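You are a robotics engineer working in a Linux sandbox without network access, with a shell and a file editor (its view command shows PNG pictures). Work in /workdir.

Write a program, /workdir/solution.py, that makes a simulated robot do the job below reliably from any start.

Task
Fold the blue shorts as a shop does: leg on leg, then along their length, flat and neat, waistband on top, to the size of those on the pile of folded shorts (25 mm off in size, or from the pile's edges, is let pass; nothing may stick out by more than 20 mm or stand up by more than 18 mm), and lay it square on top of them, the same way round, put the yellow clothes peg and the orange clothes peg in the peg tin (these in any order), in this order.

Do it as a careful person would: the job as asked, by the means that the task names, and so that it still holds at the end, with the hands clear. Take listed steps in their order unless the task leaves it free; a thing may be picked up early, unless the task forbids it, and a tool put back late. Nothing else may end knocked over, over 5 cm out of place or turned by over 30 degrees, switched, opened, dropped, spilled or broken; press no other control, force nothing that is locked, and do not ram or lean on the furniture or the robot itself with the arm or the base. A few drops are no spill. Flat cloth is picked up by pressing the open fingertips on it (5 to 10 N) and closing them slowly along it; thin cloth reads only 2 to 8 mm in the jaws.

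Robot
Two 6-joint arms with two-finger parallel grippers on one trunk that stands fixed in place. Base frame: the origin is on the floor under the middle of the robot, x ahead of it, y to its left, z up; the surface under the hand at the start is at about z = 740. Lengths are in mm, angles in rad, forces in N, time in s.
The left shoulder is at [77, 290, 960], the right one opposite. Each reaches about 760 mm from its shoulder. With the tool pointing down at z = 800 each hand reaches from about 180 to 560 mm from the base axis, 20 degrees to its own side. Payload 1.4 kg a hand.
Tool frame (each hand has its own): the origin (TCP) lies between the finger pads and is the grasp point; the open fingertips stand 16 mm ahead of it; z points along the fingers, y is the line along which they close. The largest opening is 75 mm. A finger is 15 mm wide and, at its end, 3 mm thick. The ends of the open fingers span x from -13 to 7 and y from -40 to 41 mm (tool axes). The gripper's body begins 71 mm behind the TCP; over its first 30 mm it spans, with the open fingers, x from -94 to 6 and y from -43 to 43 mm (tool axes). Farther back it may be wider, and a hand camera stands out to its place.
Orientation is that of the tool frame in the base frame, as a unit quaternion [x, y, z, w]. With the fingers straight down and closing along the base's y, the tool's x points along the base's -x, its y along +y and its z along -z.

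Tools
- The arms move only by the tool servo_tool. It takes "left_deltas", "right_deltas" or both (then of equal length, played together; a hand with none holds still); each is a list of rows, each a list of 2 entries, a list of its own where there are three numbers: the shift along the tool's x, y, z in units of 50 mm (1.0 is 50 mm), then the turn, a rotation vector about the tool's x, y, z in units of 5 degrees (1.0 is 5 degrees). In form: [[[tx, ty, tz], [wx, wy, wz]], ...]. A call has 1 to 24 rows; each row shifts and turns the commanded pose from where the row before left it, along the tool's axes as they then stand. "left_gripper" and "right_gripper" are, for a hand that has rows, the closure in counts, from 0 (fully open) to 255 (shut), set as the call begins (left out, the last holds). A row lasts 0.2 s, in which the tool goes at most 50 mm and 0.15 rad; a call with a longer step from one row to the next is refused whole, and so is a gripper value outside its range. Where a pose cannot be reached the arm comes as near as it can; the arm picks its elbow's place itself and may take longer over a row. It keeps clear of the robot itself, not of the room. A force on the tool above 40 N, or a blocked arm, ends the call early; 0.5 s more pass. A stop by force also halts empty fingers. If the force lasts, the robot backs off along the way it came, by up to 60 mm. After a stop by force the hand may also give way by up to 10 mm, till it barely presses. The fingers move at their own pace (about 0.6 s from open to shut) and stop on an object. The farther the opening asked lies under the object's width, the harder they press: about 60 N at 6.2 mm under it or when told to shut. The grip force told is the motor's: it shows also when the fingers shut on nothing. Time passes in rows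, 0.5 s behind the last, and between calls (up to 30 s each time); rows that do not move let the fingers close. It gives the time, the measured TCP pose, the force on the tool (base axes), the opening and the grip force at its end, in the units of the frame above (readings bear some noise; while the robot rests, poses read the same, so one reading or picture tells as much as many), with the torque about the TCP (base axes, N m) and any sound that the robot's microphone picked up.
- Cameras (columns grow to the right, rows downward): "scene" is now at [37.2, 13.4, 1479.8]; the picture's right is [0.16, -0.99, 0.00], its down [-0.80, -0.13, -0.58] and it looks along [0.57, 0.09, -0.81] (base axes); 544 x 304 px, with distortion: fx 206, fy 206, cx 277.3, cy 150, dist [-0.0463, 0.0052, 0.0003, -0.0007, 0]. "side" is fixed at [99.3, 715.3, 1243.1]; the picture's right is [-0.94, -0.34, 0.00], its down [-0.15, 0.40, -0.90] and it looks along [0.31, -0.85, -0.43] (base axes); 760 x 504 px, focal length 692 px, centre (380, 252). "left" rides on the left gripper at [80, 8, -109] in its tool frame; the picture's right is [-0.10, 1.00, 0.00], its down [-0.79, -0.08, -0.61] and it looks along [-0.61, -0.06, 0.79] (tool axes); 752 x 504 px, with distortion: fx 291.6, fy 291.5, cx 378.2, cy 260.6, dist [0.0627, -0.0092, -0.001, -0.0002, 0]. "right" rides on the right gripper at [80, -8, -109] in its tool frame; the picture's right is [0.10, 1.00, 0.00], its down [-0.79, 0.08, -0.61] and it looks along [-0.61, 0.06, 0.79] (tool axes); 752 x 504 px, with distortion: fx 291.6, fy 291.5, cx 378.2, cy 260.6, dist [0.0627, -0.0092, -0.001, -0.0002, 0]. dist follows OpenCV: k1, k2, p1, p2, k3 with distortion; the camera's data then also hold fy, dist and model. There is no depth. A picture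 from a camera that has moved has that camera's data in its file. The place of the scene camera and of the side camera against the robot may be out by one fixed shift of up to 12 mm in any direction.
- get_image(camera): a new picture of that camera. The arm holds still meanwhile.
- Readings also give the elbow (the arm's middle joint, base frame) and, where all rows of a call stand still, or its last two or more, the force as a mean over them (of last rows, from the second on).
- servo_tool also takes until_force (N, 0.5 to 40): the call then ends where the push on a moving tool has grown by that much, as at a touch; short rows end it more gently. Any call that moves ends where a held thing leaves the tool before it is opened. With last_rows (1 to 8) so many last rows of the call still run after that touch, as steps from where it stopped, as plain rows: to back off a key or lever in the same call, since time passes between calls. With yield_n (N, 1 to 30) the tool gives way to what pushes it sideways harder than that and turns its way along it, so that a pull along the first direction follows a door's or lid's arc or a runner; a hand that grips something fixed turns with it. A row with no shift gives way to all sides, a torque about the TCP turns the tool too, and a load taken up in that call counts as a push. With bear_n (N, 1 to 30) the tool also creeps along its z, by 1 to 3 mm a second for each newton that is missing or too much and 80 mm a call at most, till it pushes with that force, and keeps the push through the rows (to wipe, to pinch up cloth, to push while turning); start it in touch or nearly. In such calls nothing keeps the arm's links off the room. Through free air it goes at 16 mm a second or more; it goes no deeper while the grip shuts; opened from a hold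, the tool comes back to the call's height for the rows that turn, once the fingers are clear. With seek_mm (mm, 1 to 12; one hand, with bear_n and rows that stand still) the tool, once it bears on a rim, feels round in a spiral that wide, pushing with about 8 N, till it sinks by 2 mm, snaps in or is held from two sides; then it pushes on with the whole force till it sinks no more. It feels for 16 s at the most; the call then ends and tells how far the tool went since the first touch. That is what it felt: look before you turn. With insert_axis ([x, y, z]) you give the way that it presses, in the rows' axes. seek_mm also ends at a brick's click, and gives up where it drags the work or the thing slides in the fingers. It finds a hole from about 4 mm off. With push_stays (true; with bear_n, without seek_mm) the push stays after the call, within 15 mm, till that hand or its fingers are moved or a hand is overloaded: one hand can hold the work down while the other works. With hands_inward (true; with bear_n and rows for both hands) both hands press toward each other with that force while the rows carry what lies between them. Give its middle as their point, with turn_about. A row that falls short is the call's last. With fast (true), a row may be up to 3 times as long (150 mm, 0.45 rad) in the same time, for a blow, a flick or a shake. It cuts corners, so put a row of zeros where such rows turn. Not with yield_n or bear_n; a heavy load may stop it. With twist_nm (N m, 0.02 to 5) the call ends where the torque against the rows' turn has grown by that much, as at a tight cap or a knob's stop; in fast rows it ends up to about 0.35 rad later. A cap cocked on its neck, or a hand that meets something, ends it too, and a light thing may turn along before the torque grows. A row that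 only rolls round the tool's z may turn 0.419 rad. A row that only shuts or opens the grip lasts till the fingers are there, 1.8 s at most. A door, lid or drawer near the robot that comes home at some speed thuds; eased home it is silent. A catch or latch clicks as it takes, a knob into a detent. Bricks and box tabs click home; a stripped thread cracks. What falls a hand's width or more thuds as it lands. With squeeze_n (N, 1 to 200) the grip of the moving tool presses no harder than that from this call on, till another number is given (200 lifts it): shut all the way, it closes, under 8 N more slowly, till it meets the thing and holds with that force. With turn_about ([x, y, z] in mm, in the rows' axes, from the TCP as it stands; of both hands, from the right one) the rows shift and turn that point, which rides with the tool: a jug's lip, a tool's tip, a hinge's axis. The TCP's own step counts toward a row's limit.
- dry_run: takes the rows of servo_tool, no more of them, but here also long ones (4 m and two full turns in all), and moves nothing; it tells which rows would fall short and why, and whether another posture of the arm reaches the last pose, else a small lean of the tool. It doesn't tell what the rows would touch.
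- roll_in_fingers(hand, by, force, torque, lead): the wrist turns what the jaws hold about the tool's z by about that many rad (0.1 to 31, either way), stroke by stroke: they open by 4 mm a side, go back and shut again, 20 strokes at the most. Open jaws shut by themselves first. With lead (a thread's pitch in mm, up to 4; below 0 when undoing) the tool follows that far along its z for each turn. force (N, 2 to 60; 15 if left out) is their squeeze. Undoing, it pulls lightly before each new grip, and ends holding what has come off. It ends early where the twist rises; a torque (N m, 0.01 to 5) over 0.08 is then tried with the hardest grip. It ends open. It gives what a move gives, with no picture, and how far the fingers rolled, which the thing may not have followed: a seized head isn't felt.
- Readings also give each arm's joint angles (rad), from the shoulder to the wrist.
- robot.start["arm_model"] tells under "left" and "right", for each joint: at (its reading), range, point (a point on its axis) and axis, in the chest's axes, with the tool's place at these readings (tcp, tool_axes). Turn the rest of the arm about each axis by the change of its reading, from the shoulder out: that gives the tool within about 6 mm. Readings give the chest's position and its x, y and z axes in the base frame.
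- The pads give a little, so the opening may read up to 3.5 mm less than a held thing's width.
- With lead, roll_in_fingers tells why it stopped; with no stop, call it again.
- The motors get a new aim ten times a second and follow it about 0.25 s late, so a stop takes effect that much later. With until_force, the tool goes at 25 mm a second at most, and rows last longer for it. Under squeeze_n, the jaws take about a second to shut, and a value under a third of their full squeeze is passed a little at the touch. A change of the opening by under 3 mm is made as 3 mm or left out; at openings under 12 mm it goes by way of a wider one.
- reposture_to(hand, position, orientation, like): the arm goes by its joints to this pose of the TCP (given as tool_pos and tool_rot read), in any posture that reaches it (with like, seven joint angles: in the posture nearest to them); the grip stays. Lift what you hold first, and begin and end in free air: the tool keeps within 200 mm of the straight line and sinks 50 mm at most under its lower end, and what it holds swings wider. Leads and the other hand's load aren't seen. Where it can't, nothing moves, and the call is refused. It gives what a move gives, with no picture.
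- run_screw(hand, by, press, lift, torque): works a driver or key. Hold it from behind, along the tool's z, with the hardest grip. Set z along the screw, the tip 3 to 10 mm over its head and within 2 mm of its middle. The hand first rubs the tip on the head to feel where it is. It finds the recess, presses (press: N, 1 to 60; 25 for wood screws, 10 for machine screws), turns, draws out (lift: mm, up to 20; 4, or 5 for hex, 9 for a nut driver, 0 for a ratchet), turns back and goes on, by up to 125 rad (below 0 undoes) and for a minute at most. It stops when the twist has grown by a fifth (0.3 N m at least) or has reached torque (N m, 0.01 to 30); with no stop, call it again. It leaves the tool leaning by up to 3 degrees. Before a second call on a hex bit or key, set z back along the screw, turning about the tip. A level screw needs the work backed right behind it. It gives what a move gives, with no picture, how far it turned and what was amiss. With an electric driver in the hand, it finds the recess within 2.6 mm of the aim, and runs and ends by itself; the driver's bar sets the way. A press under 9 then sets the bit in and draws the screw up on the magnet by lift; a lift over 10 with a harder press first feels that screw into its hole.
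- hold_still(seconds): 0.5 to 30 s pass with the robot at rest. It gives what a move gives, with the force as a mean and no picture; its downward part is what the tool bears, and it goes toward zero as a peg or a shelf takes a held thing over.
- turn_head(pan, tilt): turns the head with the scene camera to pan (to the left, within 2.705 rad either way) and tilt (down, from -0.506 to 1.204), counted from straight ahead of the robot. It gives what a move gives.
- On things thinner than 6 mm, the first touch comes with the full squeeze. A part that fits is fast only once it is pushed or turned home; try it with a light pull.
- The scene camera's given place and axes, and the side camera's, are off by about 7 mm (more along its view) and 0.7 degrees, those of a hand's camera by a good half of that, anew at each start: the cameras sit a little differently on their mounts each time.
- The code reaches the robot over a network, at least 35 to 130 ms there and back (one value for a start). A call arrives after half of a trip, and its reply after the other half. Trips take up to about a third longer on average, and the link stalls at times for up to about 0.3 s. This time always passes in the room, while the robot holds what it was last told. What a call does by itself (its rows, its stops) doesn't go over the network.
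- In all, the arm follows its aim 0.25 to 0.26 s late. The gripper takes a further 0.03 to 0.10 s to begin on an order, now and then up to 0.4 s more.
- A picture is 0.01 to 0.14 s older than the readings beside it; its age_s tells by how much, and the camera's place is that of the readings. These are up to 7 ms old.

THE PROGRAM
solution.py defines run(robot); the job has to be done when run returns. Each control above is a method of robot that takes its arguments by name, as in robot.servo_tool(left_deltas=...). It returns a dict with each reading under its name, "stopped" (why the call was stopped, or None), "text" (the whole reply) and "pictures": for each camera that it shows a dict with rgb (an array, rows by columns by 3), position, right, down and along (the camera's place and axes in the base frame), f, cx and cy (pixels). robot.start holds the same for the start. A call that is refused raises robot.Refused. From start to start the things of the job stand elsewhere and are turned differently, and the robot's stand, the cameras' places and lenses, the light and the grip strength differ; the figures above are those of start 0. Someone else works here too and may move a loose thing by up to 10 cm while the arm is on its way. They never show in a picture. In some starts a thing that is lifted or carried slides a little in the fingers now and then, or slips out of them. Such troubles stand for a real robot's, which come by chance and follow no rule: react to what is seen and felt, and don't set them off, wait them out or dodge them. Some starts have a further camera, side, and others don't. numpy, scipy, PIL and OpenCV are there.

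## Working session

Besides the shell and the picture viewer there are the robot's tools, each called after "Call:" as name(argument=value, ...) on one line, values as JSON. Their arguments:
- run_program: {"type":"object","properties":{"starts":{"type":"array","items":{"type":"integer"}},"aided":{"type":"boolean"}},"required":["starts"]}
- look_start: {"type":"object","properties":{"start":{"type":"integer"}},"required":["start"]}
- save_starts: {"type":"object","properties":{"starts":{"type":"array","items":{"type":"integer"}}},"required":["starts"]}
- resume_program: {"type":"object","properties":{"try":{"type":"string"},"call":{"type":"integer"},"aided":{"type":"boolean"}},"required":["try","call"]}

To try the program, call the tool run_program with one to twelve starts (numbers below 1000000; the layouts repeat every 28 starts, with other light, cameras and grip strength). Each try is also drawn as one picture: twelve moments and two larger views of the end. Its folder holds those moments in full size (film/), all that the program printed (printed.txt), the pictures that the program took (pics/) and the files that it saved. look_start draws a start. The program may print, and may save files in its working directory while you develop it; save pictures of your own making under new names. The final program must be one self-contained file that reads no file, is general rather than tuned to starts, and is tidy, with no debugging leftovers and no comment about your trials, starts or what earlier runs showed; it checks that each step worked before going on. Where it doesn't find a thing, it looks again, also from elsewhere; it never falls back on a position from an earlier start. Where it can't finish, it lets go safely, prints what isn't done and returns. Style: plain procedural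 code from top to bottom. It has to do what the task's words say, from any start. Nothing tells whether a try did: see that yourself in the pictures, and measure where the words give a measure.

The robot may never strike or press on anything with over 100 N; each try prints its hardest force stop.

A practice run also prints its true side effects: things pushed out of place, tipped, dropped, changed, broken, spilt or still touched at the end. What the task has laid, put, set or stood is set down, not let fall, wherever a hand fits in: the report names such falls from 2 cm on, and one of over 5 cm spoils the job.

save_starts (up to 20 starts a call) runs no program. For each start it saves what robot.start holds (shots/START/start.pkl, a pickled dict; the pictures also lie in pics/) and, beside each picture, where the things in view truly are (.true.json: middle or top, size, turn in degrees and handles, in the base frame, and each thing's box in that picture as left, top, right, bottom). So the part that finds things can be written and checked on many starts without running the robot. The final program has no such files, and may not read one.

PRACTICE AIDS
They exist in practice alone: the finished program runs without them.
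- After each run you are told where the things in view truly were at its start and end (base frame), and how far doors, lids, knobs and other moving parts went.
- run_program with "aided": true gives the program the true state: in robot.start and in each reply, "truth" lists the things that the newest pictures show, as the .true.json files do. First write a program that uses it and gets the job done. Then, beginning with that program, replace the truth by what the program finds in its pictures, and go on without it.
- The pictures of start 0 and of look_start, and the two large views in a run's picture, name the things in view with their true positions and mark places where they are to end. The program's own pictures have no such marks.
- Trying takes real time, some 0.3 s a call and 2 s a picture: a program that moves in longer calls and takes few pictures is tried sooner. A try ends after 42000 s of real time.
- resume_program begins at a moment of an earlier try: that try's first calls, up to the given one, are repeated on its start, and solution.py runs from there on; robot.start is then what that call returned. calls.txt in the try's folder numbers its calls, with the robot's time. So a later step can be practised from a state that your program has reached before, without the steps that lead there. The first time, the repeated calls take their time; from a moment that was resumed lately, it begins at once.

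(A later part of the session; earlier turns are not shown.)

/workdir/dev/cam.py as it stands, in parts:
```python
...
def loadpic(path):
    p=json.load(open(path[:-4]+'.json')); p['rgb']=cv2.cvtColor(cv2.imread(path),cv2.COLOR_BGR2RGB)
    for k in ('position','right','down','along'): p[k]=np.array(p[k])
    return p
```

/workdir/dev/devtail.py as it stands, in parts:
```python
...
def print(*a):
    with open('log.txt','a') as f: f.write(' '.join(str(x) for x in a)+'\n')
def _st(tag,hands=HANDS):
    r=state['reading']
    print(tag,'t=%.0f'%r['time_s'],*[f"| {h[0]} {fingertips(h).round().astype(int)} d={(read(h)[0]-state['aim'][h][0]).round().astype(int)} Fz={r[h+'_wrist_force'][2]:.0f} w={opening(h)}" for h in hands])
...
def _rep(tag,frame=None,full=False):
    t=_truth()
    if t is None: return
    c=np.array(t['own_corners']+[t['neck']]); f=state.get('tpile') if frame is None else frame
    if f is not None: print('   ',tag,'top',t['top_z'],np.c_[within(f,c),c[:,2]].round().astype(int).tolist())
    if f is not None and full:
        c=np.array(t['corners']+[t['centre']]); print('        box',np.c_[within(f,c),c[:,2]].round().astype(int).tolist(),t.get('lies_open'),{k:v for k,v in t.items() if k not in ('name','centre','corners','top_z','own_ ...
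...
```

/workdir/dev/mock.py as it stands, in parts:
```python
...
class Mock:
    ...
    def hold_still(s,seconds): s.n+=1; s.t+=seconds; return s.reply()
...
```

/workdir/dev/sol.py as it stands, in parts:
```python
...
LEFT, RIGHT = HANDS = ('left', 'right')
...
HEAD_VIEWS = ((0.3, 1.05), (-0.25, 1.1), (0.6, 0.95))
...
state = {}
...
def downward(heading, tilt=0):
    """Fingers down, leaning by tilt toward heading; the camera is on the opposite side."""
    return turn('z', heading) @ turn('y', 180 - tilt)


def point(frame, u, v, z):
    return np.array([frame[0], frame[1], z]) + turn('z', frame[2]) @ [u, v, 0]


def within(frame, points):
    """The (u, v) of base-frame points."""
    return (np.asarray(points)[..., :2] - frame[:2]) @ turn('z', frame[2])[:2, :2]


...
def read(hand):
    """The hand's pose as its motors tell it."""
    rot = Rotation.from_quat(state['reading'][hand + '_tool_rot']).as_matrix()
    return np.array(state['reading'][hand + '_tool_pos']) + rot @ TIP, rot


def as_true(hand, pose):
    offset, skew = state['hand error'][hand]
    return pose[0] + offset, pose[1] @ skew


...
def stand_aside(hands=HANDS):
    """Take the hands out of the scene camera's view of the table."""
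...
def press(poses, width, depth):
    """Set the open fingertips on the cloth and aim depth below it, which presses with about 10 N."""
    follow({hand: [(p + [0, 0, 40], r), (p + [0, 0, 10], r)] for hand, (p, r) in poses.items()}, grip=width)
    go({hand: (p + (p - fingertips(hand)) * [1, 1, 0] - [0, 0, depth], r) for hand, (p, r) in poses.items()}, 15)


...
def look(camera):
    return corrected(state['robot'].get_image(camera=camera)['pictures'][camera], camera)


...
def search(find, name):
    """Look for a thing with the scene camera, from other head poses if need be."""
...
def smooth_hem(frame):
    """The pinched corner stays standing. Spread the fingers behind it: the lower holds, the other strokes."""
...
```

View /workdir/view/h3.png

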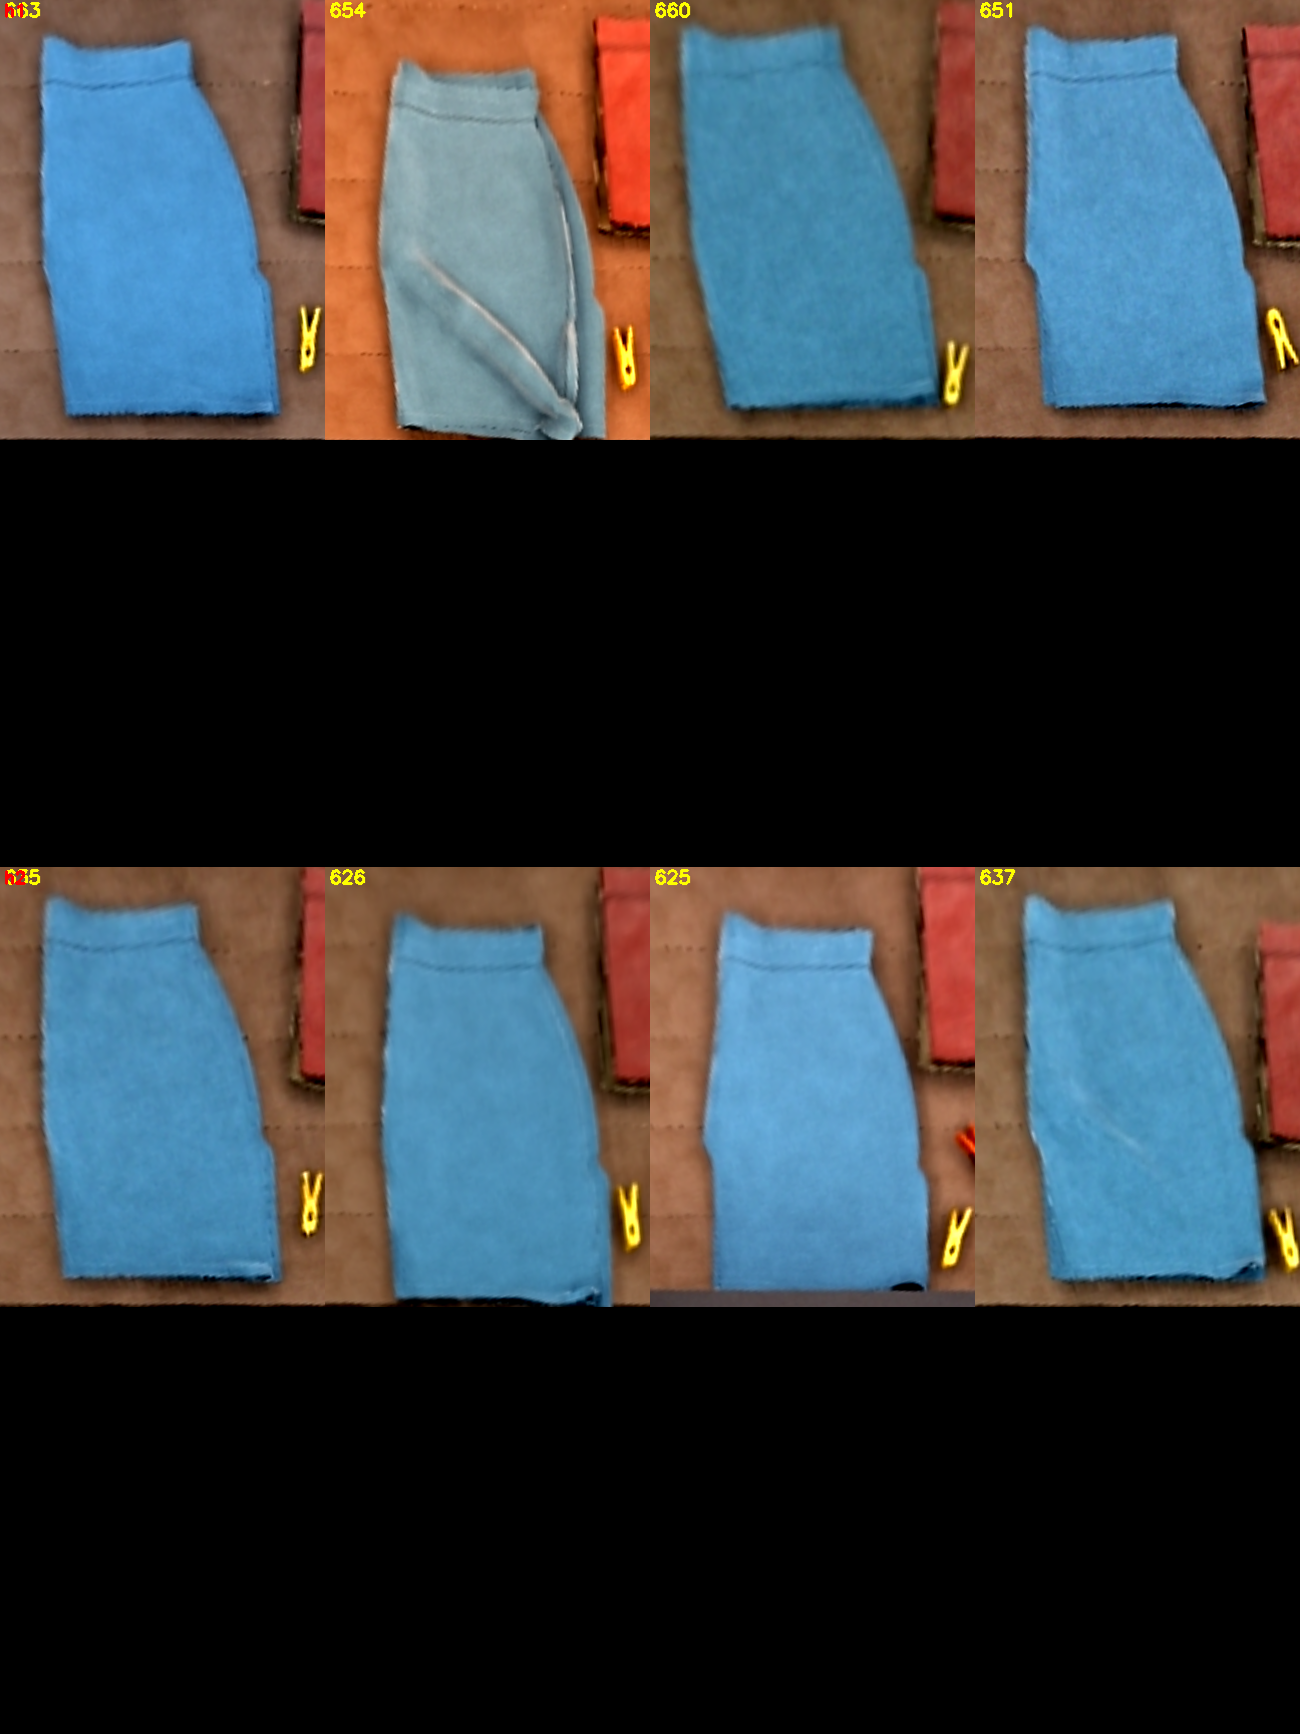

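```bash
cd /workdir/runs; for r in 052_start654 046_start626 046_start625 034_start570 034_start598 052_start660; do echo == $r; cut -c1-200 $r/log.txt | grep -v box | awk '/^halved/{print; getline; print; exit} {print}'; done; sed -n 1,50p 052_start654/calls.txt | tr '\n' ';'
```

```text
== 052_start654
flat [312.4 168.9  -0.1]
    true top 757.0 [[315, -157, 746], [315, 477, 746], [795, 358, 747], [794, -35, 750], [795, 160, 743]]
  mount [6.1 3.8 0. ]
  locate left blue True [-8. 11.  5.] [-2.4  1.4 -1.5] [108]
  locate left blue True [-3.  3.  8.] [ 2.3  0.5 -3.2] [108]
press t=16 | l [338 449 752] d=[11 -3 27] Fz=26 w=54.0
pinch t=20 | l [341 460 751] d=[14  8 26] Fz=22 w=3.7
press t=34 | l [ 418 -123  753] d=[ 9  1 23] Fz=4 w=17.9
press t=42 | l [ 385 -126  753] d=[ 9 -3 23] Fz=5 w=18.0
pile [ 536.5 -151.4    2.9] true [ 535.9 -154.5    3. ]
halved [285.6 158.3  -3.6] scene err [ 5.6 -6.9 14.1]
    true top 778.0 [[272, -159, 743], [258, -106, 768], [726, -70, 756], [756, -64, 749], [753, 106, 767]]
== 046_start626
flat [314.7 156.6   0.3]
    true top 757.0 [[315, -157, 746], [315, 477, 746], [795, 358, 747], [794, -35, 750], [795, 160, 743]]
  mount [-2.3  2.2  0. ]
  locate left blue True [-4. -4.  2.] [-1.9  1.3 -1.6] [99]
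  locate left blue True [ 0. -5.  6.] [ 2.6  0.7 -3.5] [109]
press t=18 | l [342 441 748] d=[11  3 23] Fz=19 w=53.7
pinch t=21 | l [360 446 748] d=[29  9 23] Fz=14 w=5.8
press t=35 | l [ 421 -136  751] d=[ 7  2 21] Fz=4 w=18.2
press t=43 | l [ 387 -137  751] d=[ 5 -3 21] Fz=5 w=17.5
pile [ 538.9 -152.9    3.1] true [ 535.9 -154.5    3. ]
halved [281.1 156.6  -3.9] scene err [ 1.9  4.2 -5.5]
    true top 771.0 [[262, -163, 742], [273, -145, 763], [736, -68, 757], [747, -71, 748], [754, 119, 752]]
== 046_start625
flat [223.8 206.5   0.2]
    true top 757.0 [[215, -107, 746], [215, 527, 746], [695, 408, 747], [694, 15, 750], [695, 210, 743]]
  mount [2.1 2.4 0. ]
  locate left blue True [ -3. -21.   6.] [-0.9  0.3 -1.7] [103]
  locate left blue True [ 4. 21.  2.] [ 0.7 -0.2 -2.3] [102]
press t=18 | l [243 490 745] d=[ 2  5 20] Fz=21 w=54.2
pinch t=25 | l [259 489 745] d=[19  4 20] Fz=18 w=4.0
press t=43 | l [328 -85 752] d=[ 8 -3 22] Fz=7 w=17.5
press t=52 | l [298 -86 752] d=[10 -1 22] Fz=9 w=17.8
pile [477.  -98.9   2.4] true [469.6 -94.9   2. ]
halved [193.4 210.7  -5.8] scene err [-0.4  0.3  0.6]
    true top 772.0 [[163, -101, 742], [182, -94, 772], [643, -27, 757], [651, -19, 747], [662, 162, 759]]
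== 034_start570
flat [310.6 163.5  -0.3]
    true top 757.0 [[315, -157, 746], [315, 477, 746], [795, 358, 747], [794, -35, 750], [795, 160, 743]]
  mount [-3.2  4.2  0. ]
  locate left blue True [-11.   2.   1.] [-1.   1.  -1.2]
  locate left blue True [0. 5. 4.] [ 2.9  1.1 -3.3]
press t=17 | l [342 449 746] d=[13  5 21] Fz=17 w=53.8
pinch t=20 | l [358 454 746] d=[29 11 21] Fz=14 w=5.5
press t=33 | l [ 413 -129  750] d=[ 6  3 20] Fz=4 w=18.5
press t=40 | l [ 381 -132  751] d=[ 7 -3 21] Fz=3 w=18.3
pile [ 533.3 -155.7    2.8] true [ 535.9 -154.5    3. ]
halved [299.  155.   -2.9] scene err [ 5.4 -3.7 -4.1]
    true top 767.0 [[287, -161, 742], [294, -165, 758], [766, -56, 758], [771, -54, 747], [773, 132, 757]]
== 034_start598
flat [318.1 161.1   0.1]
    true top 757.0 [[315, -157, 746], [315, 477, 746], [795, 358, 747], [794, -35, 750], [795, 160, 743]]
  mount [-3.4 -1.1  0. ]
  locate left blue True [-1. -3.  0.] [-1.7  1.1 -1.3]
  locate left blue True [4. 3. 3.] [ 2.2  0.6 -3.4]
press t=18 | l [343 444 745] d=[ 9  2 20] Fz=18 w=53.8
pinch t=20 | l [359 449 745] d=[25  7 20] Fz=14 w=7.4
press t=34 | l [ 424 -132  750] d=[ 8 -1 20] Fz=4 w=17.6
press t=42 | l [ 389 -132  750] d=[ 5 -1 20] Fz=4 w=17.9
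pile [ 540.6 -154.9    3. ] true [ 535.9 -154.5    3. ]
halved [284.7 142.2  -2.2] scene err [-1.6 -0.2 -3.1]
    true top 766.0 [[282, -168, 742], [276, -179, 756], [746, -81, 742], [764, -54, 747], [758, 110, 765]]
== 052_start660
flat [324.8 225.1   0.2]
    true top 757.0 [[315, -107, 746], [315, 527, 746], [795, 408, 747], [794, 15, 750], [795, 210, 743]]
  mount [ 2.2 -5.4  0. ]
  locate left blue True [ 9. 34. -7.] [ 0.2  2.  -1. ] [142]
  locate left blue True [ 7. -5. -4.] [-1.9  0.6  1.3] [142]
press t=17 | l [345 508 745] d=[ 3  6 20] Fz=12 w=54.0
pinch t=22 | l [347 509 745] d=[ 6  7 20] Fz=12 w=5.0
press t=36 | l [431 -67 748] d=[10  0 18] Fz=4 w=17.6
press t=43 | l [396 -65 748] d=[ 7  0 18] Fz=8 w=17.4
pile [539.9 -94.5  -3.5] true [538.5 -97.9  -3. ]
halved [301.9 200.    2. ] scene err [ -7.7 -14.5  -5.3]
    true top 764.0 [[311, -119, 742], [321, -110, 757], [785, 37, 753], [787, 15, 748], [778, 210, 746]]
1 1.8 s servo_tool;2 2.9 s turn_head;3 2.9 s get_image;4 3.3 s get_image;5 3.6 s get_image;6 4.8 s servo_tool;7 5.5 s servo_tool;8 5.6 s get_image;9 6.6 s servo_tool;10 8.3 s servo_tool;11 9.1 s servo_tool;12 9.1 s get_image;13 11.2 s servo_tool;14 13.0 s servo_tool;15 13.8 s servo_tool;16 13.8 s get_image;17 15.5 s servo_tool;18 16.4 s servo_tool;19 19.0 s servo_tool;20 20.3 s servo_tool;21 25.6 s servo_tool;22 26.4 s servo_tool;23 27.6 s servo_tool;24 28.3 s servo_tool;25 29.5 s servo_tool;26 30.4 s servo_tool;27 31.8 s servo_tool;28 33.4 s servo_tool;29 34.3 s servo_tool;30 35.1 s servo_tool;31 36.0 s servo_tool;32 36.8 s servo_tool;33 37.8 s servo_tool;34 39.1 s servo_tool;35 40.5 s servo_tool;36 41.5 s servo_tool;37 42.2 s servo_tool;38 43.2 s servo_tool;39 44.4 s servo_tool;40 45.4 s servo_tool;41 46.8 s servo_tool;42 48.1 s servo_tool;43 50.3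 s servo_tool;44 50.3 s get_image;45 50.6 s get_image;46 53.2 s servo_tool;47 54.0 s servo_tool;48 54.0 s get_image;49 54.3 s get_image;50 55.4 s servo_tool;
```

```bash
cd /workdir/dev; cat > sg.py <<'E'
import sys,re,glob,ast,json,numpy as np,cam,sol as S
A=lambda x:np.array(x.split(),float)
def tip(f,hand):
    p=cam.loadpic(f); ax=np.array([p['right'],p['down'],p['along']]); s=1 if hand=='left' else -1
    c=np.array([[-0.10*s,1,0],[-0.79,-0.08*s,-0.61],[-0.61,-0.06*s,0.79]]); u,_,v=np.linalg.svd(c); c=u@v
    R=ax.T@c; return p['position']-R@[80,8*s,-109]+R@S.TIP
rows=[]
for run in sys.argv[1:]:
  for d in sorted(glob.glob(f'/workdir/runs/{run}_start*')):
    s=int(d.split('start')[1])
    try: t=open(d+'/log.txt').read(); m=re.search(r'^halved \[(.*?)\].*\n +true top (\S+) (.*)',t,re.M); fr=A(re.findall(r'^flat \[(.*?)\]',t,re.M)[-1])
    except Exception: continue
    if not m: continue
    E=[A(x) for x in re.findall(r'locate left \w+ \w+ \[(.*?)\]',t)]; ER=[A(x) for x in re.findall(r'locate right \w+ \w+ \[(.*?)\]',t)]
    L=[f for f in sorted(glob.glob(d+'/pics/*_left.png')) if '/000_' not in f]; R=[f for f in sorted(glob.glob(d+'/pics/*_right.png')) if '/000_' not in f]
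    if len(E)!=5: continue
    mid=tip(L[0],'left')-S.point(fr,70,170,820)
    a=tip(L[1],'left')-S.point(fr,35,-295,805); b=tip(L[2],'left')+E[0]-S.point(fr,35,285,805)
    c=tip(L[5],'left')[2]-835; cr=tip(R[2],'right')[2]-835
    P=re.findall(r'^press.*',t,re.M); F=[re.findall(r'Fz=(-?\d+)',p) for p in P]
    t0=np.array(ast.literal_eval(re.findall(r'true top \S+ (.*)',t)[0])); t1=np.array(ast.literal_eval(m.group(3)))
    ac=next(f for f in F if len(f)==2)
    rows.append((s%28,run,s,'mid %4d | end %4d %4d %4d | start %4d %4d %4d Fz %3s | smooth Fz %s | across %4d %4d Fz %s | drag %4d %4d top %s'%(mid[2],*a,*b,F[0][0],F[F.index(ac)-1][0],c,cr,ac,*(t1[0]-t0[0])[:2],m.group(2))))
for r in sorted(rows): print('L%-2d %s %d %s'%r)
E
python sg.py 034 046 052
```

```text
L0  046 616 mid    3 | end   -3   -4    1 | start    0    0    0 Fz  10 | smooth Fz 4 | across   -1    8 Fz ['13', '9'] | drag   -6    1 top 766.0
L0  052 644 mid    6 | end   -2   -2    5 | start   -1   -1    1 Fz   7 | smooth Fz 5 | across    0    4 Fz ['9', '9'] | drag   -8    4 top 766.0
L2  046 618 mid    8 | end   -5    6    6 | start    0    1    3 Fz   8 | smooth Fz 6 | across   -1    4 Fz ['11', '6'] | drag   -4   -3 top 766.0
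L3  052 647 mid    1 | end    0    2    7 | start   -4   -3    0 Fz  13 | smooth Fz 9 | across    0    6 Fz ['11', '8'] | drag   -7   -3 top 766.0
L4  046 620 mid    0 | end   -5   -2    6 | start   -6   -1    2 Fz  13 | smooth Fz 6 | across  -10    4 Fz ['20', '10'] | drag  -20    6 top 766.0
L4  052 648 mid   -1 | end   -4   -2    6 | start   -3   -1    3 Fz  19 | smooth Fz 7 | across  -15    1 Fz ['24', '8'] | drag  -11  -11 top 765.0
L5  052 649 mid    5 | end   -4    0    1 | start   -4    2    3 Fz  12 | smooth Fz 8 | across   -5    4 Fz ['13', '10'] | drag   -7    1 top 765.0
L7  052 651 mid    4 | end    0    1    3 | start   -7   -7   -1 Fz  18 | smooth Fz 7 | across    3    9 Fz ['10', '8'] | drag   -7   -2 top 766.0
L8  046 624 mid    5 | end    1    2    4 | start   -4   -5    0 Fz   9 | smooth Fz 8 | across    3    2 Fz ['9', '7'] | drag  -11    2 top 765.0
L9  046 625 mid    2 | end    1    0    4 | start    0   -2    0 Fz  21 | smooth Fz 9 | across   -3    1 Fz ['14', '5'] | drag  -52    6 top 772.0
L10 046 626 mid    5 | end   -2    5    5 | start    2    0    6 Fz  19 | smooth Fz 5 | across   -2    1 Fz ['8', '8'] | drag  -53   -6 top 771.0
L10 052 654 mid    5 | end   -3    5    5 | start    2    0    7 Fz  26 | smooth Fz 5 | across    0    2 Fz ['10', '9'] | drag  -43   -2 top 778.0
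L11 046 627 mid    7 | end    0    5    6 | start    5   -1    6 Fz  14 | smooth Fz 5 | across    4    0 Fz ['7', '9'] | drag   -4   -7 top 766.0
L13 046 629 mid    5 | end   -3    0    4 | start   -4   -3    2 Fz  13 | smooth Fz 10 | across    3    4 Fz ['11', '6'] | drag   -3   -5 top 765.0
L14 052 658 mid    7 | end   -4    0    4 | start    0    0    5 Fz   6 | smooth Fz 5 | across    1    1 Fz ['8', '7'] | drag   -9    1 top 767.0
L16 046 632 mid   10 | end    0    2    8 | start   -5   -5   -1 Fz  12 | smooth Fz 4 | across    9    3 Fz ['8', '10'] | drag  -11   -5 top 765.0
L16 052 660 mid    3 | end    0    0    5 | start   -4   -4    1 Fz  12 | smooth Fz 8 | across    1    2 Fz ['10', '6'] | drag   -4  -12 top 764.0
L19 046 635 mid    4 | end   -3   -1    3 | start   -5    1    0 Fz  12 | smooth Fz 7 | across   -1    3 Fz ['9', '6'] | drag  -15    2 top 765.0
L19 052 663 mid    5 | end   -2    1    4 | start    0    2    2 Fz  15 | smooth Fz 8 | across    1    8 Fz ['9', '7'] | drag  -13    1 top 766.0
L21 034 581 mid    6 | end    0    4    5 | start   -5   -2    3 Fz  18 | smooth Fz 10 | across  -18  -12 Fz ['11', '3'] | drag  -24   -9 top 765.0
L21 046 637 mid    4 | end   -3   -2    5 | start   -8   -8    0 Fz  10 | smooth Fz 6 | across    2    1 Fz ['8', '7'] | drag  -13  -12 top 771.0
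L21 052 665 mid    6 | end    1    2    4 | start   -7   -7    1 Fz  17 | smooth Fz 8 | across    1    3 Fz ['7', '9'] | drag  -23  -12 top 770.0
L23 052 667 mid    1 | end   -1    1    6 | start   -1   -3    3 Fz   8 | smooth Fz 6 | across  -11    2 Fz ['22', '7'] | drag   -2    1 top 766.0
L26 046 642 mid    1 | end   -1    4    4 | start    3   -2    5 Fz  16 | smooth Fz 5 | across    3    5 Fz ['9', '9'] | drag  -10   -6 top 767.0
L27 052 671 mid    6 | end    0    0    6 | start   -4   -5    3 Fz  18 | smooth Fz 6 | across    1    2 Fz ['10', '11'] | drag  -14   -4 top 767.0
```

```bash
cd /workdir/dev; cat > hs.py <<'E'
"""hs.py run start [python]: resume solution that begins with the smoothing"""
import sys,re
run,s=sys.argv[1:3]; t=open(f'/workdir/runs/{run}_start{s}/log.txt').read(); A=lambda x:list(map(float,x.split()))
fr=A(re.findall(r'^flat \[(.*?)\]',t,re.M)[-1]); e=[A(x) for x in re.search(r'locate left blue \w+ \[(.*?)\] \[(.*?)\]',t).groups()]
h=f'''
def _show(tag):
    look('scene'); _st(tag,[LEFT]); r=as_true(LEFT,read(LEFT))[1]; a=as_true(LEFT,state['aim'][LEFT])[1]
    print('     roll %.1f aim %.1f'%(np.degrees(np.arcsin(r[2,1])),np.degrees(np.arcsin(a[2,1]))),'F',state['reading']['left_wrist_force'],'T',state['reading']['left_torque']); _rep('true',np.zeros(3))
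_go=go
def go(*a,**k):
    r=_go(*a,**k); _show('go'); return r
{sys.argv[3] if len(sys.argv)>3 else ""}
def _run(robot):
    state.update({{'robot': robot, 'reading': robot.hold_still(seconds=0.5), 'head': HEAD_VIEWS[0],
                  'camera error': dict(scene=np.zeros(3),left=np.zeros(3),right=np.zeros(3)),
                  'hand error': {{hand: (np.zeros(3), np.eye(3)) for hand in HANDS}}}})
    state['hand error'][LEFT]=np.array({e[0]}),Rotation.from_rotvec({e[1]},degrees=True).as_matrix()
    state['aim'] = {{hand: read(hand) for hand in HANDS}}
    _show('start')
    smooth_hem(np.array({fr}))
    go({{LEFT: (np.array([330, 200, 950.0]), downward(-40, 10))}}, 100)
    stand_aside(); _show('end')
'''
open('/workdir/solution.py','w').write(open('sol.py').read()+open('devtail.py').read()+h)
E
python hs.py 052 654
```

```text
(no output)
```

Call:
resume_program(try="052_start654", call=26, aided=true)

```text
start 654: the program ran to its end; ended at 52 s after 32 calls; force stops 0; side effects: none; picture: runs/053_start654/film.png
truly, at the start (base frame, mm): blue shorts middle [553.0, 160.0, 743.0], its own corners (two of the hem, then the upper outer ends) [[315.0, -157.0, 746.0], [315.0, 477.0, 746.0], [795.0, 358.0, 747.0], [794.0, -35.0, 750.0]], the middle of its top edge [795.0, 160.0, 743.0], 100% lying open; yellow clothes peg middle [377.0, -183.0, 748.0], turned 7.0 degrees; peg tin top [443.0, -288.0, 744.0], turned -108.0 degrees; orange clothes peg middle [320.0, -256.0, 748.0], turned 3.0 degrees; peg tin middle [443.0, -288.0, 765.0], turned -108.0 degrees; folded red shorts middle [683.0, -305.0, 764.0], turned -87.0 degrees; folded beige shorts middle [677.0, -300.0, 748.0], turned -89.0 degrees; red stopper middle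 [443.0, -545.0, 785.0], turned -90.0 degrees; green stopper middle [495.0, -545.0, 785.0], turned -90.0 degrees; mustard lid middle [556.0, -545.0, 774.0], turned -90.0 degrees
truly, at the end (base frame, mm): blue shorts middle [525.0, 17.0, 746.0], its own corners (two of the hem, then the upper outer ends) [[281.0, -156.0, 742.0], [304.0, -121.0, 766.0], [752.0, -26.0, 753.0], [767.0, -55.0, 749.0]], the middle of its top edge [765.0, 139.0, 754.0], 52% lying open; yellow clothes peg middle [377.0, -183.0, 748.0], turned 7.0 degrees; peg tin top [443.0, -288.0, 744.0], turned -108.0 degrees; orange clothes peg middle [320.0, -256.0, 748.0], turned 3.0 degrees; red stopper middle [443.0, -545.0, 785.0], turned -90.0 degrees; mustard pot middle [435.0, -655.0, 762.0], turned -90.0 degrees; green stopper middle [495.0, -545.0, 785.0], turned -90.0 degrees; blue liner middle [435.0, -735.0, 767.0], turned -90.0 degrees; mustard lid middle [556.0, -545.0, 774.0], turned -90.0 degrees; peg tin middle [443.0, -288.0, 765.0], turned -108.0 degrees
```

```bash
cd /workdir/runs/053_start654; cat log.txt | cut -c1-200; ls pics
```

```text
start t=32 | l [ 364 -136  765] d=[0 0 0] Fz=2 w=29.9
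     roll 1.2 aim 1.2 F [-0.6, 1.9, 2.3] T [0.06, -0.03, 0.02]
    true top 781.0 [[315, -163, 743], [394, -146, 776], [773, 1, 754], [790, -27, 749], [772, 166, 753]]
go t=34 | l [ 412 -130  753] d=[ -4 -10  23] Fz=10 w=17.8
     roll -6.2 aim -5.7 F [-9.0, 7.9, 9.5] T [0.06, 0.08, 0.09]
    true top 780.0 [[316, -163, 743], [412, -132, 765], [773, 1, 754], [790, -27, 749], [772, 166, 753]]
press t=34 | l [ 412 -130  753] d=[ -4 -10  23] Fz=10 w=17.8
go t=35 | l [ 409 -134  753] d=[ 11 -18  23] Fz=8 w=36.5
     roll -4.3 aim -5.7 F [6.2, -2.3, 8.2] T [-0.01, -0.15, 0.05]
    true top 779.0 [[326, -171, 743], [405, -132, 769], [773, 1, 754], [791, -27, 749], [772, 166, 753]]
go t=36 | l [ 401 -135  751] d=[ 25 -27  21] Fz=5 w=55.6
     roll -0.4 aim -5.7 F [5.9, -3.2, 5.4] T [-0.06, -0.13, -0.01]
    true top 781.0 [[333, -175, 744], [391, -136, 779], [774, 1, 754], [791, -27, 749], [772, 167, 753]]
go t=38 | l [ 381 -129  750] d=[ 29 -30  20] Fz=5 w=74.6
     roll 0.5 aim -5.7 F [6.8, -4.4, 5.3] T [-0.07, -0.08, -0.11]
    true top 787.0 [[322, -170, 744], [372, -126, 785], [774, 1, 754], [791, -27, 749], [772, 166, 753]]
go t=38 | l [ 372 -122  752] d=[ 20 -24  22] Fz=8 w=74.4
     roll 5.6 aim 3.3 F [5.8, -0.4, 7.5] T [0.01, 0.37, -0.17]
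    true top 786.0 [[310, -166, 742], [372, -127, 785], [770, -3, 754], [788, -31, 749], [772, 163, 754]]
go t=40 | l [ 353 -100  774] d=[  1  -1 -21] Fz=-2 w=74.6
     roll 2.6 aim 3.3 F [3.7, -2.2, -1.6] T [-0.06, -0.06, -0.04]
    true top 786.0 [[292, -150, 744], [354, -116, 784], [759, -16, 754], [775, -45, 749], [771, 149, 753]]
go t=42 | l [ 380 -130  752] d=[-4 -9 22] Fz=10 w=17.9
     roll -6.2 aim -5.7 F [-6.9, 7.7, 9.5] T [0.07, -0.01, 0.07]
    true top 780.0 [[294, -157, 743], [358, -132, 779], [760, -16, 754], [775, -45, 749], [771, 149, 753]]
press t=42 | l [ 380 -130  752] d=[-4 -9 22] Fz=10 w=17.9
go t=43 | l [ 378 -135  753] d=[ 11 -18  23] Fz=10 w=36.6
     roll -4.5 aim -5.7 F [5.1, -1.9, 9.5] T [0.02, -0.18, 0.09]
    true top 778.0 [[304, -166, 742], [341, -135, 773], [760, -16, 754], [776, -44, 749], [770, 150, 753]]
go t=44 | l [ 371 -137  751] d=[ 27 -29  21] Fz=5 w=55.7
     roll -0.3 aim -5.7 F [6.8, -3.2, 4.8] T [-0.07, -0.05, 0.0]
    true top 779.0 [[309, -172, 742], [323, -128, 758], [760, -16, 754], [776, -44, 749], [769, 150, 753]]
go t=45 | l [ 348 -129  750] d=[ 28 -32  20] Fz=6 w=74.5
     roll 0.3 aim -5.7 F [6.1, -2.2, 6.1] T [-0.07, 0.06, -0.08]
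    true top 779.0 [[295, -164, 742], [309, -114, 753], [761, -17, 753], [777, -45, 749], [768, 149, 754]]
go t=46 | l [ 340 -123  753] d=[ 21 -25  23] Fz=8 w=74.4
     roll 5.5 aim 3.3 F [5.1, -0.5, 8.0] T [0.0, 0.35, -0.13]
    true top 778.0 [[286, -162, 742], [304, -113, 755], [755, -23, 753], [771, -51, 749], [766, 143, 754]]
go t=48 | l [315 -98 771] d=[ -4  -1 -24] Fz=-3 w=74.6
     roll 1.8 aim 3.3 F [2.4, -1.0, -2.7] T [-0.07, -0.02, -0.02]
    true top 778.0 [[281, -156, 742], [302, -119, 765], [752, -26, 753], [767, -55, 749], [765, 139, 754]]
go t=49 | l [339 193 928] d=[  9  -7 -22] Fz=-1 w=74.6
     roll -0.5 aim -0.0 F [-0.7, 1.5, -1.2] T [-0.12, -0.05, -0.04]
    true top 779.0 [[281, -156, 742], [304, -122, 766], [752, -26, 753], [767, -55, 749], [765, 139, 754]]
end t=52 | l [298 477 943] d=[-2 -3 -7] Fz=-2 w=74.6
     roll 0.7 aim 0.0 F [-5.6, -3.9, -2.5] T [0.03, -0.07, -0.02]
    true top 779.0 [[281, -156, 742], [304, -121, 766], [752, -26, 753], [767, -55, 749], [765, 139, 754]]
end t=52
034_scene.json
034_scene.png
037_scene.json
037_scene.png
039_scene.json
039_scene.png
041_scene.json
041_scene.png
043_scene.json
043_scene.png
045_scene.json
045_scene.png
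047_scene.json
047_scene.png
050_scene.json
050_scene.png
052_scene.json
052_scene.png
054_scene.json
054_scene.png
056_scene.json
056_scene.png
058_scene.json
058_scene.png
060_scene.json
060_scene.png
062_scene.json
062_scene.png
064_scene.json
064_scene.png
```

```bash
cd /workdir/dev; cat > sk4.py <<'E'
import sys,re,glob,ast,numpy as np,sol as S
A=lambda x:np.array(x.split(),float)
rows=[]
for run in sys.argv[1:]:
  slant={'046':2.5,'052':1}.get(run,S.FOLD_SLANT)
  for d in sorted(glob.glob(f'/workdir/runs/{run}_start*')):
    s=int(d.split('start')[1])
    try: t=open(d+'/log.txt').read(); m=re.search(r'^halved \[(.*?)\].*\n +true top (\S+) (.*)',t,re.M); t2=t[m.end():t.index('\nhang')]
    except Exception: continue
    fr=A(m.group(1)); l=re.search(r'^press.*',t2,re.M).group(0); n=len(re.findall('^pinch',t2,re.M))
    P=[A(x) for x in re.findall(r'\| . \[(.*?)\]',l)]; D=[A(x) for x in re.findall(r'd=\[(.*?)\]',l)]
    c=np.array(ast.literal_eval(re.findall(r'REP top (\S+) (\[.*\])',t)[0][1]),float)
    pw=np.degrees((c[4,1]+c[3,1]+190)/2/278); ph=np.degrees((c[0,1]+315)/200)
    goal=np.array([200+25*np.radians(slant),200+242*np.radians(slant)])
    aim=np.array([S.within(fr,p-d)[0] for p,d in zip(P,D)]); got=np.array([S.within(fr,p)[0] for p in P]); free=2*goal-aim
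    rows.append((s%28,run,s,*free,*got,(pw+ph)/2,(ph-pw)/2,c[2:,0].mean()-c[:2,0].mean(),n))
for r in sorted(rows): print('L%-2d %s %d free %4.0f %4.0f pressed %4.0f %4.0f | rot %5.1f skew %5.1f waist-hem %4.0f n=%d'%r)
R=np.array([r[3:] for r in rows if r[-1]==1 and r[2]!=654])
for name,x in (('free',R[:,1]-R[:,0]),('pressed',R[:,3]-R[:,2])): k=np.polyfit(x,R[:,5],1); print(name,k,np.std(R[:,5]-np.polyval(k,x)))
X=np.c_[R[:,1]-R[:,0],R[:,3]-R[:,2],np.ones(len(R))]; k=np.linalg.lstsq(X,R[:,5],rcond=None)[0]; print(k,np.std(R[:,5]-X@k)); print(R.mean(0).round(1),R.std(0).round(1))
E
python sk4.py 046 052
```

```text
L0  046 616 free  204  213 pressed  208  213 | rot   4.0 skew   0.8 waist-hem   79 n=1
L0  052 644 free  201  207 pressed  206  207 | rot   4.2 skew  -1.3 waist-hem   82 n=1
L2  046 618 free  204  213 pressed  206  214 | rot   2.5 skew   2.3 waist-hem   80 n=1
L3  052 647 free  202  209 pressed  208  207 | rot   0.7 skew   0.2 waist-hem   72 n=1
L4  046 620 free  181  213 pressed  212  215 | rot   6.7 skew   6.2 waist-hem   80 n=1
L4  052 648 free  182  207 pressed  216  209 | rot   0.5 skew   5.8 waist-hem   78 n=1
L5  052 649 free  203  195 pressed  207  205 | rot   3.6 skew  -0.5 waist-hem  100 n=1
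L7  052 651 free  205  208 pressed  206  206 | rot   2.2 skew   0.7 waist-hem  113 n=1
L8  046 624 free  203  215 pressed  208  212 | rot  -1.0 skew   1.3 waist-hem   78 n=1
L9  046 625 free  194  213 pressed  210  211 | rot   2.3 skew   2.6 waist-hem  106 n=1
L10 046 626 free  198  212 pressed  205  213 | rot   2.2 skew   2.7 waist-hem   85 n=1
L10 052 654 free  205  207 pressed  207  206 | rot   4.8 skew   6.7 waist-hem   80 n=2
L11 046 627 free  204  212 pressed  208  213 | rot  -1.5 skew   1.7 waist-hem   72 n=1
L13 046 629 free  205  215 pressed  207  212 | rot   3.4 skew   2.3 waist-hem   70 n=1
L14 052 658 free  201  207 pressed  205  208 | rot   5.5 skew   0.5 waist-hem   73 n=1
L16 046 632 free  205  203 pressed  206  212 | rot   4.0 skew   3.1 waist-hem   79 n=1
L16 052 660 free  204  203 pressed  207  211 | rot   8.1 skew   1.9 waist-hem   53 n=1
L19 046 635 free  200  206 pressed  208  214 | rot   6.0 skew   1.7 waist-hem   53 n=1
L19 052 663 free  201  201 pressed  207  210 | rot   8.4 skew   2.2 waist-hem   37 n=1
L21 046 637 free  205  214 pressed  203  214 | rot   3.2 skew   4.2 waist-hem   72 n=1
L21 052 665 free  204  205 pressed  206  210 | rot   2.1 skew   1.6 waist-hem   72 n=1
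L23 052 667 free  175  202 pressed  208  207 | rot   1.1 skew   5.2 waist-hem  102 n=1
L26 046 642 free  208  216 pressed  208  212 | rot   0.6 skew   2.0 waist-hem   77 n=1
L27 052 671 free  203  205 pressed  206  208 | rot   1.6 skew   0.4 waist-hem   73 n=1
free [0.1447131  0.81258175] 1.266065813445548
pressed [0.00524977 2.05775276] 1.8618859458305002
[0.15262751 0.09049266 0.45049147] 1.2224375395321827
[199.7 208.4 207.3 210.6   3.1   2.1  77.6   1. ] [ 8.4  5.3  2.6  2.8  2.6  1.9 16.6  0. ]
```

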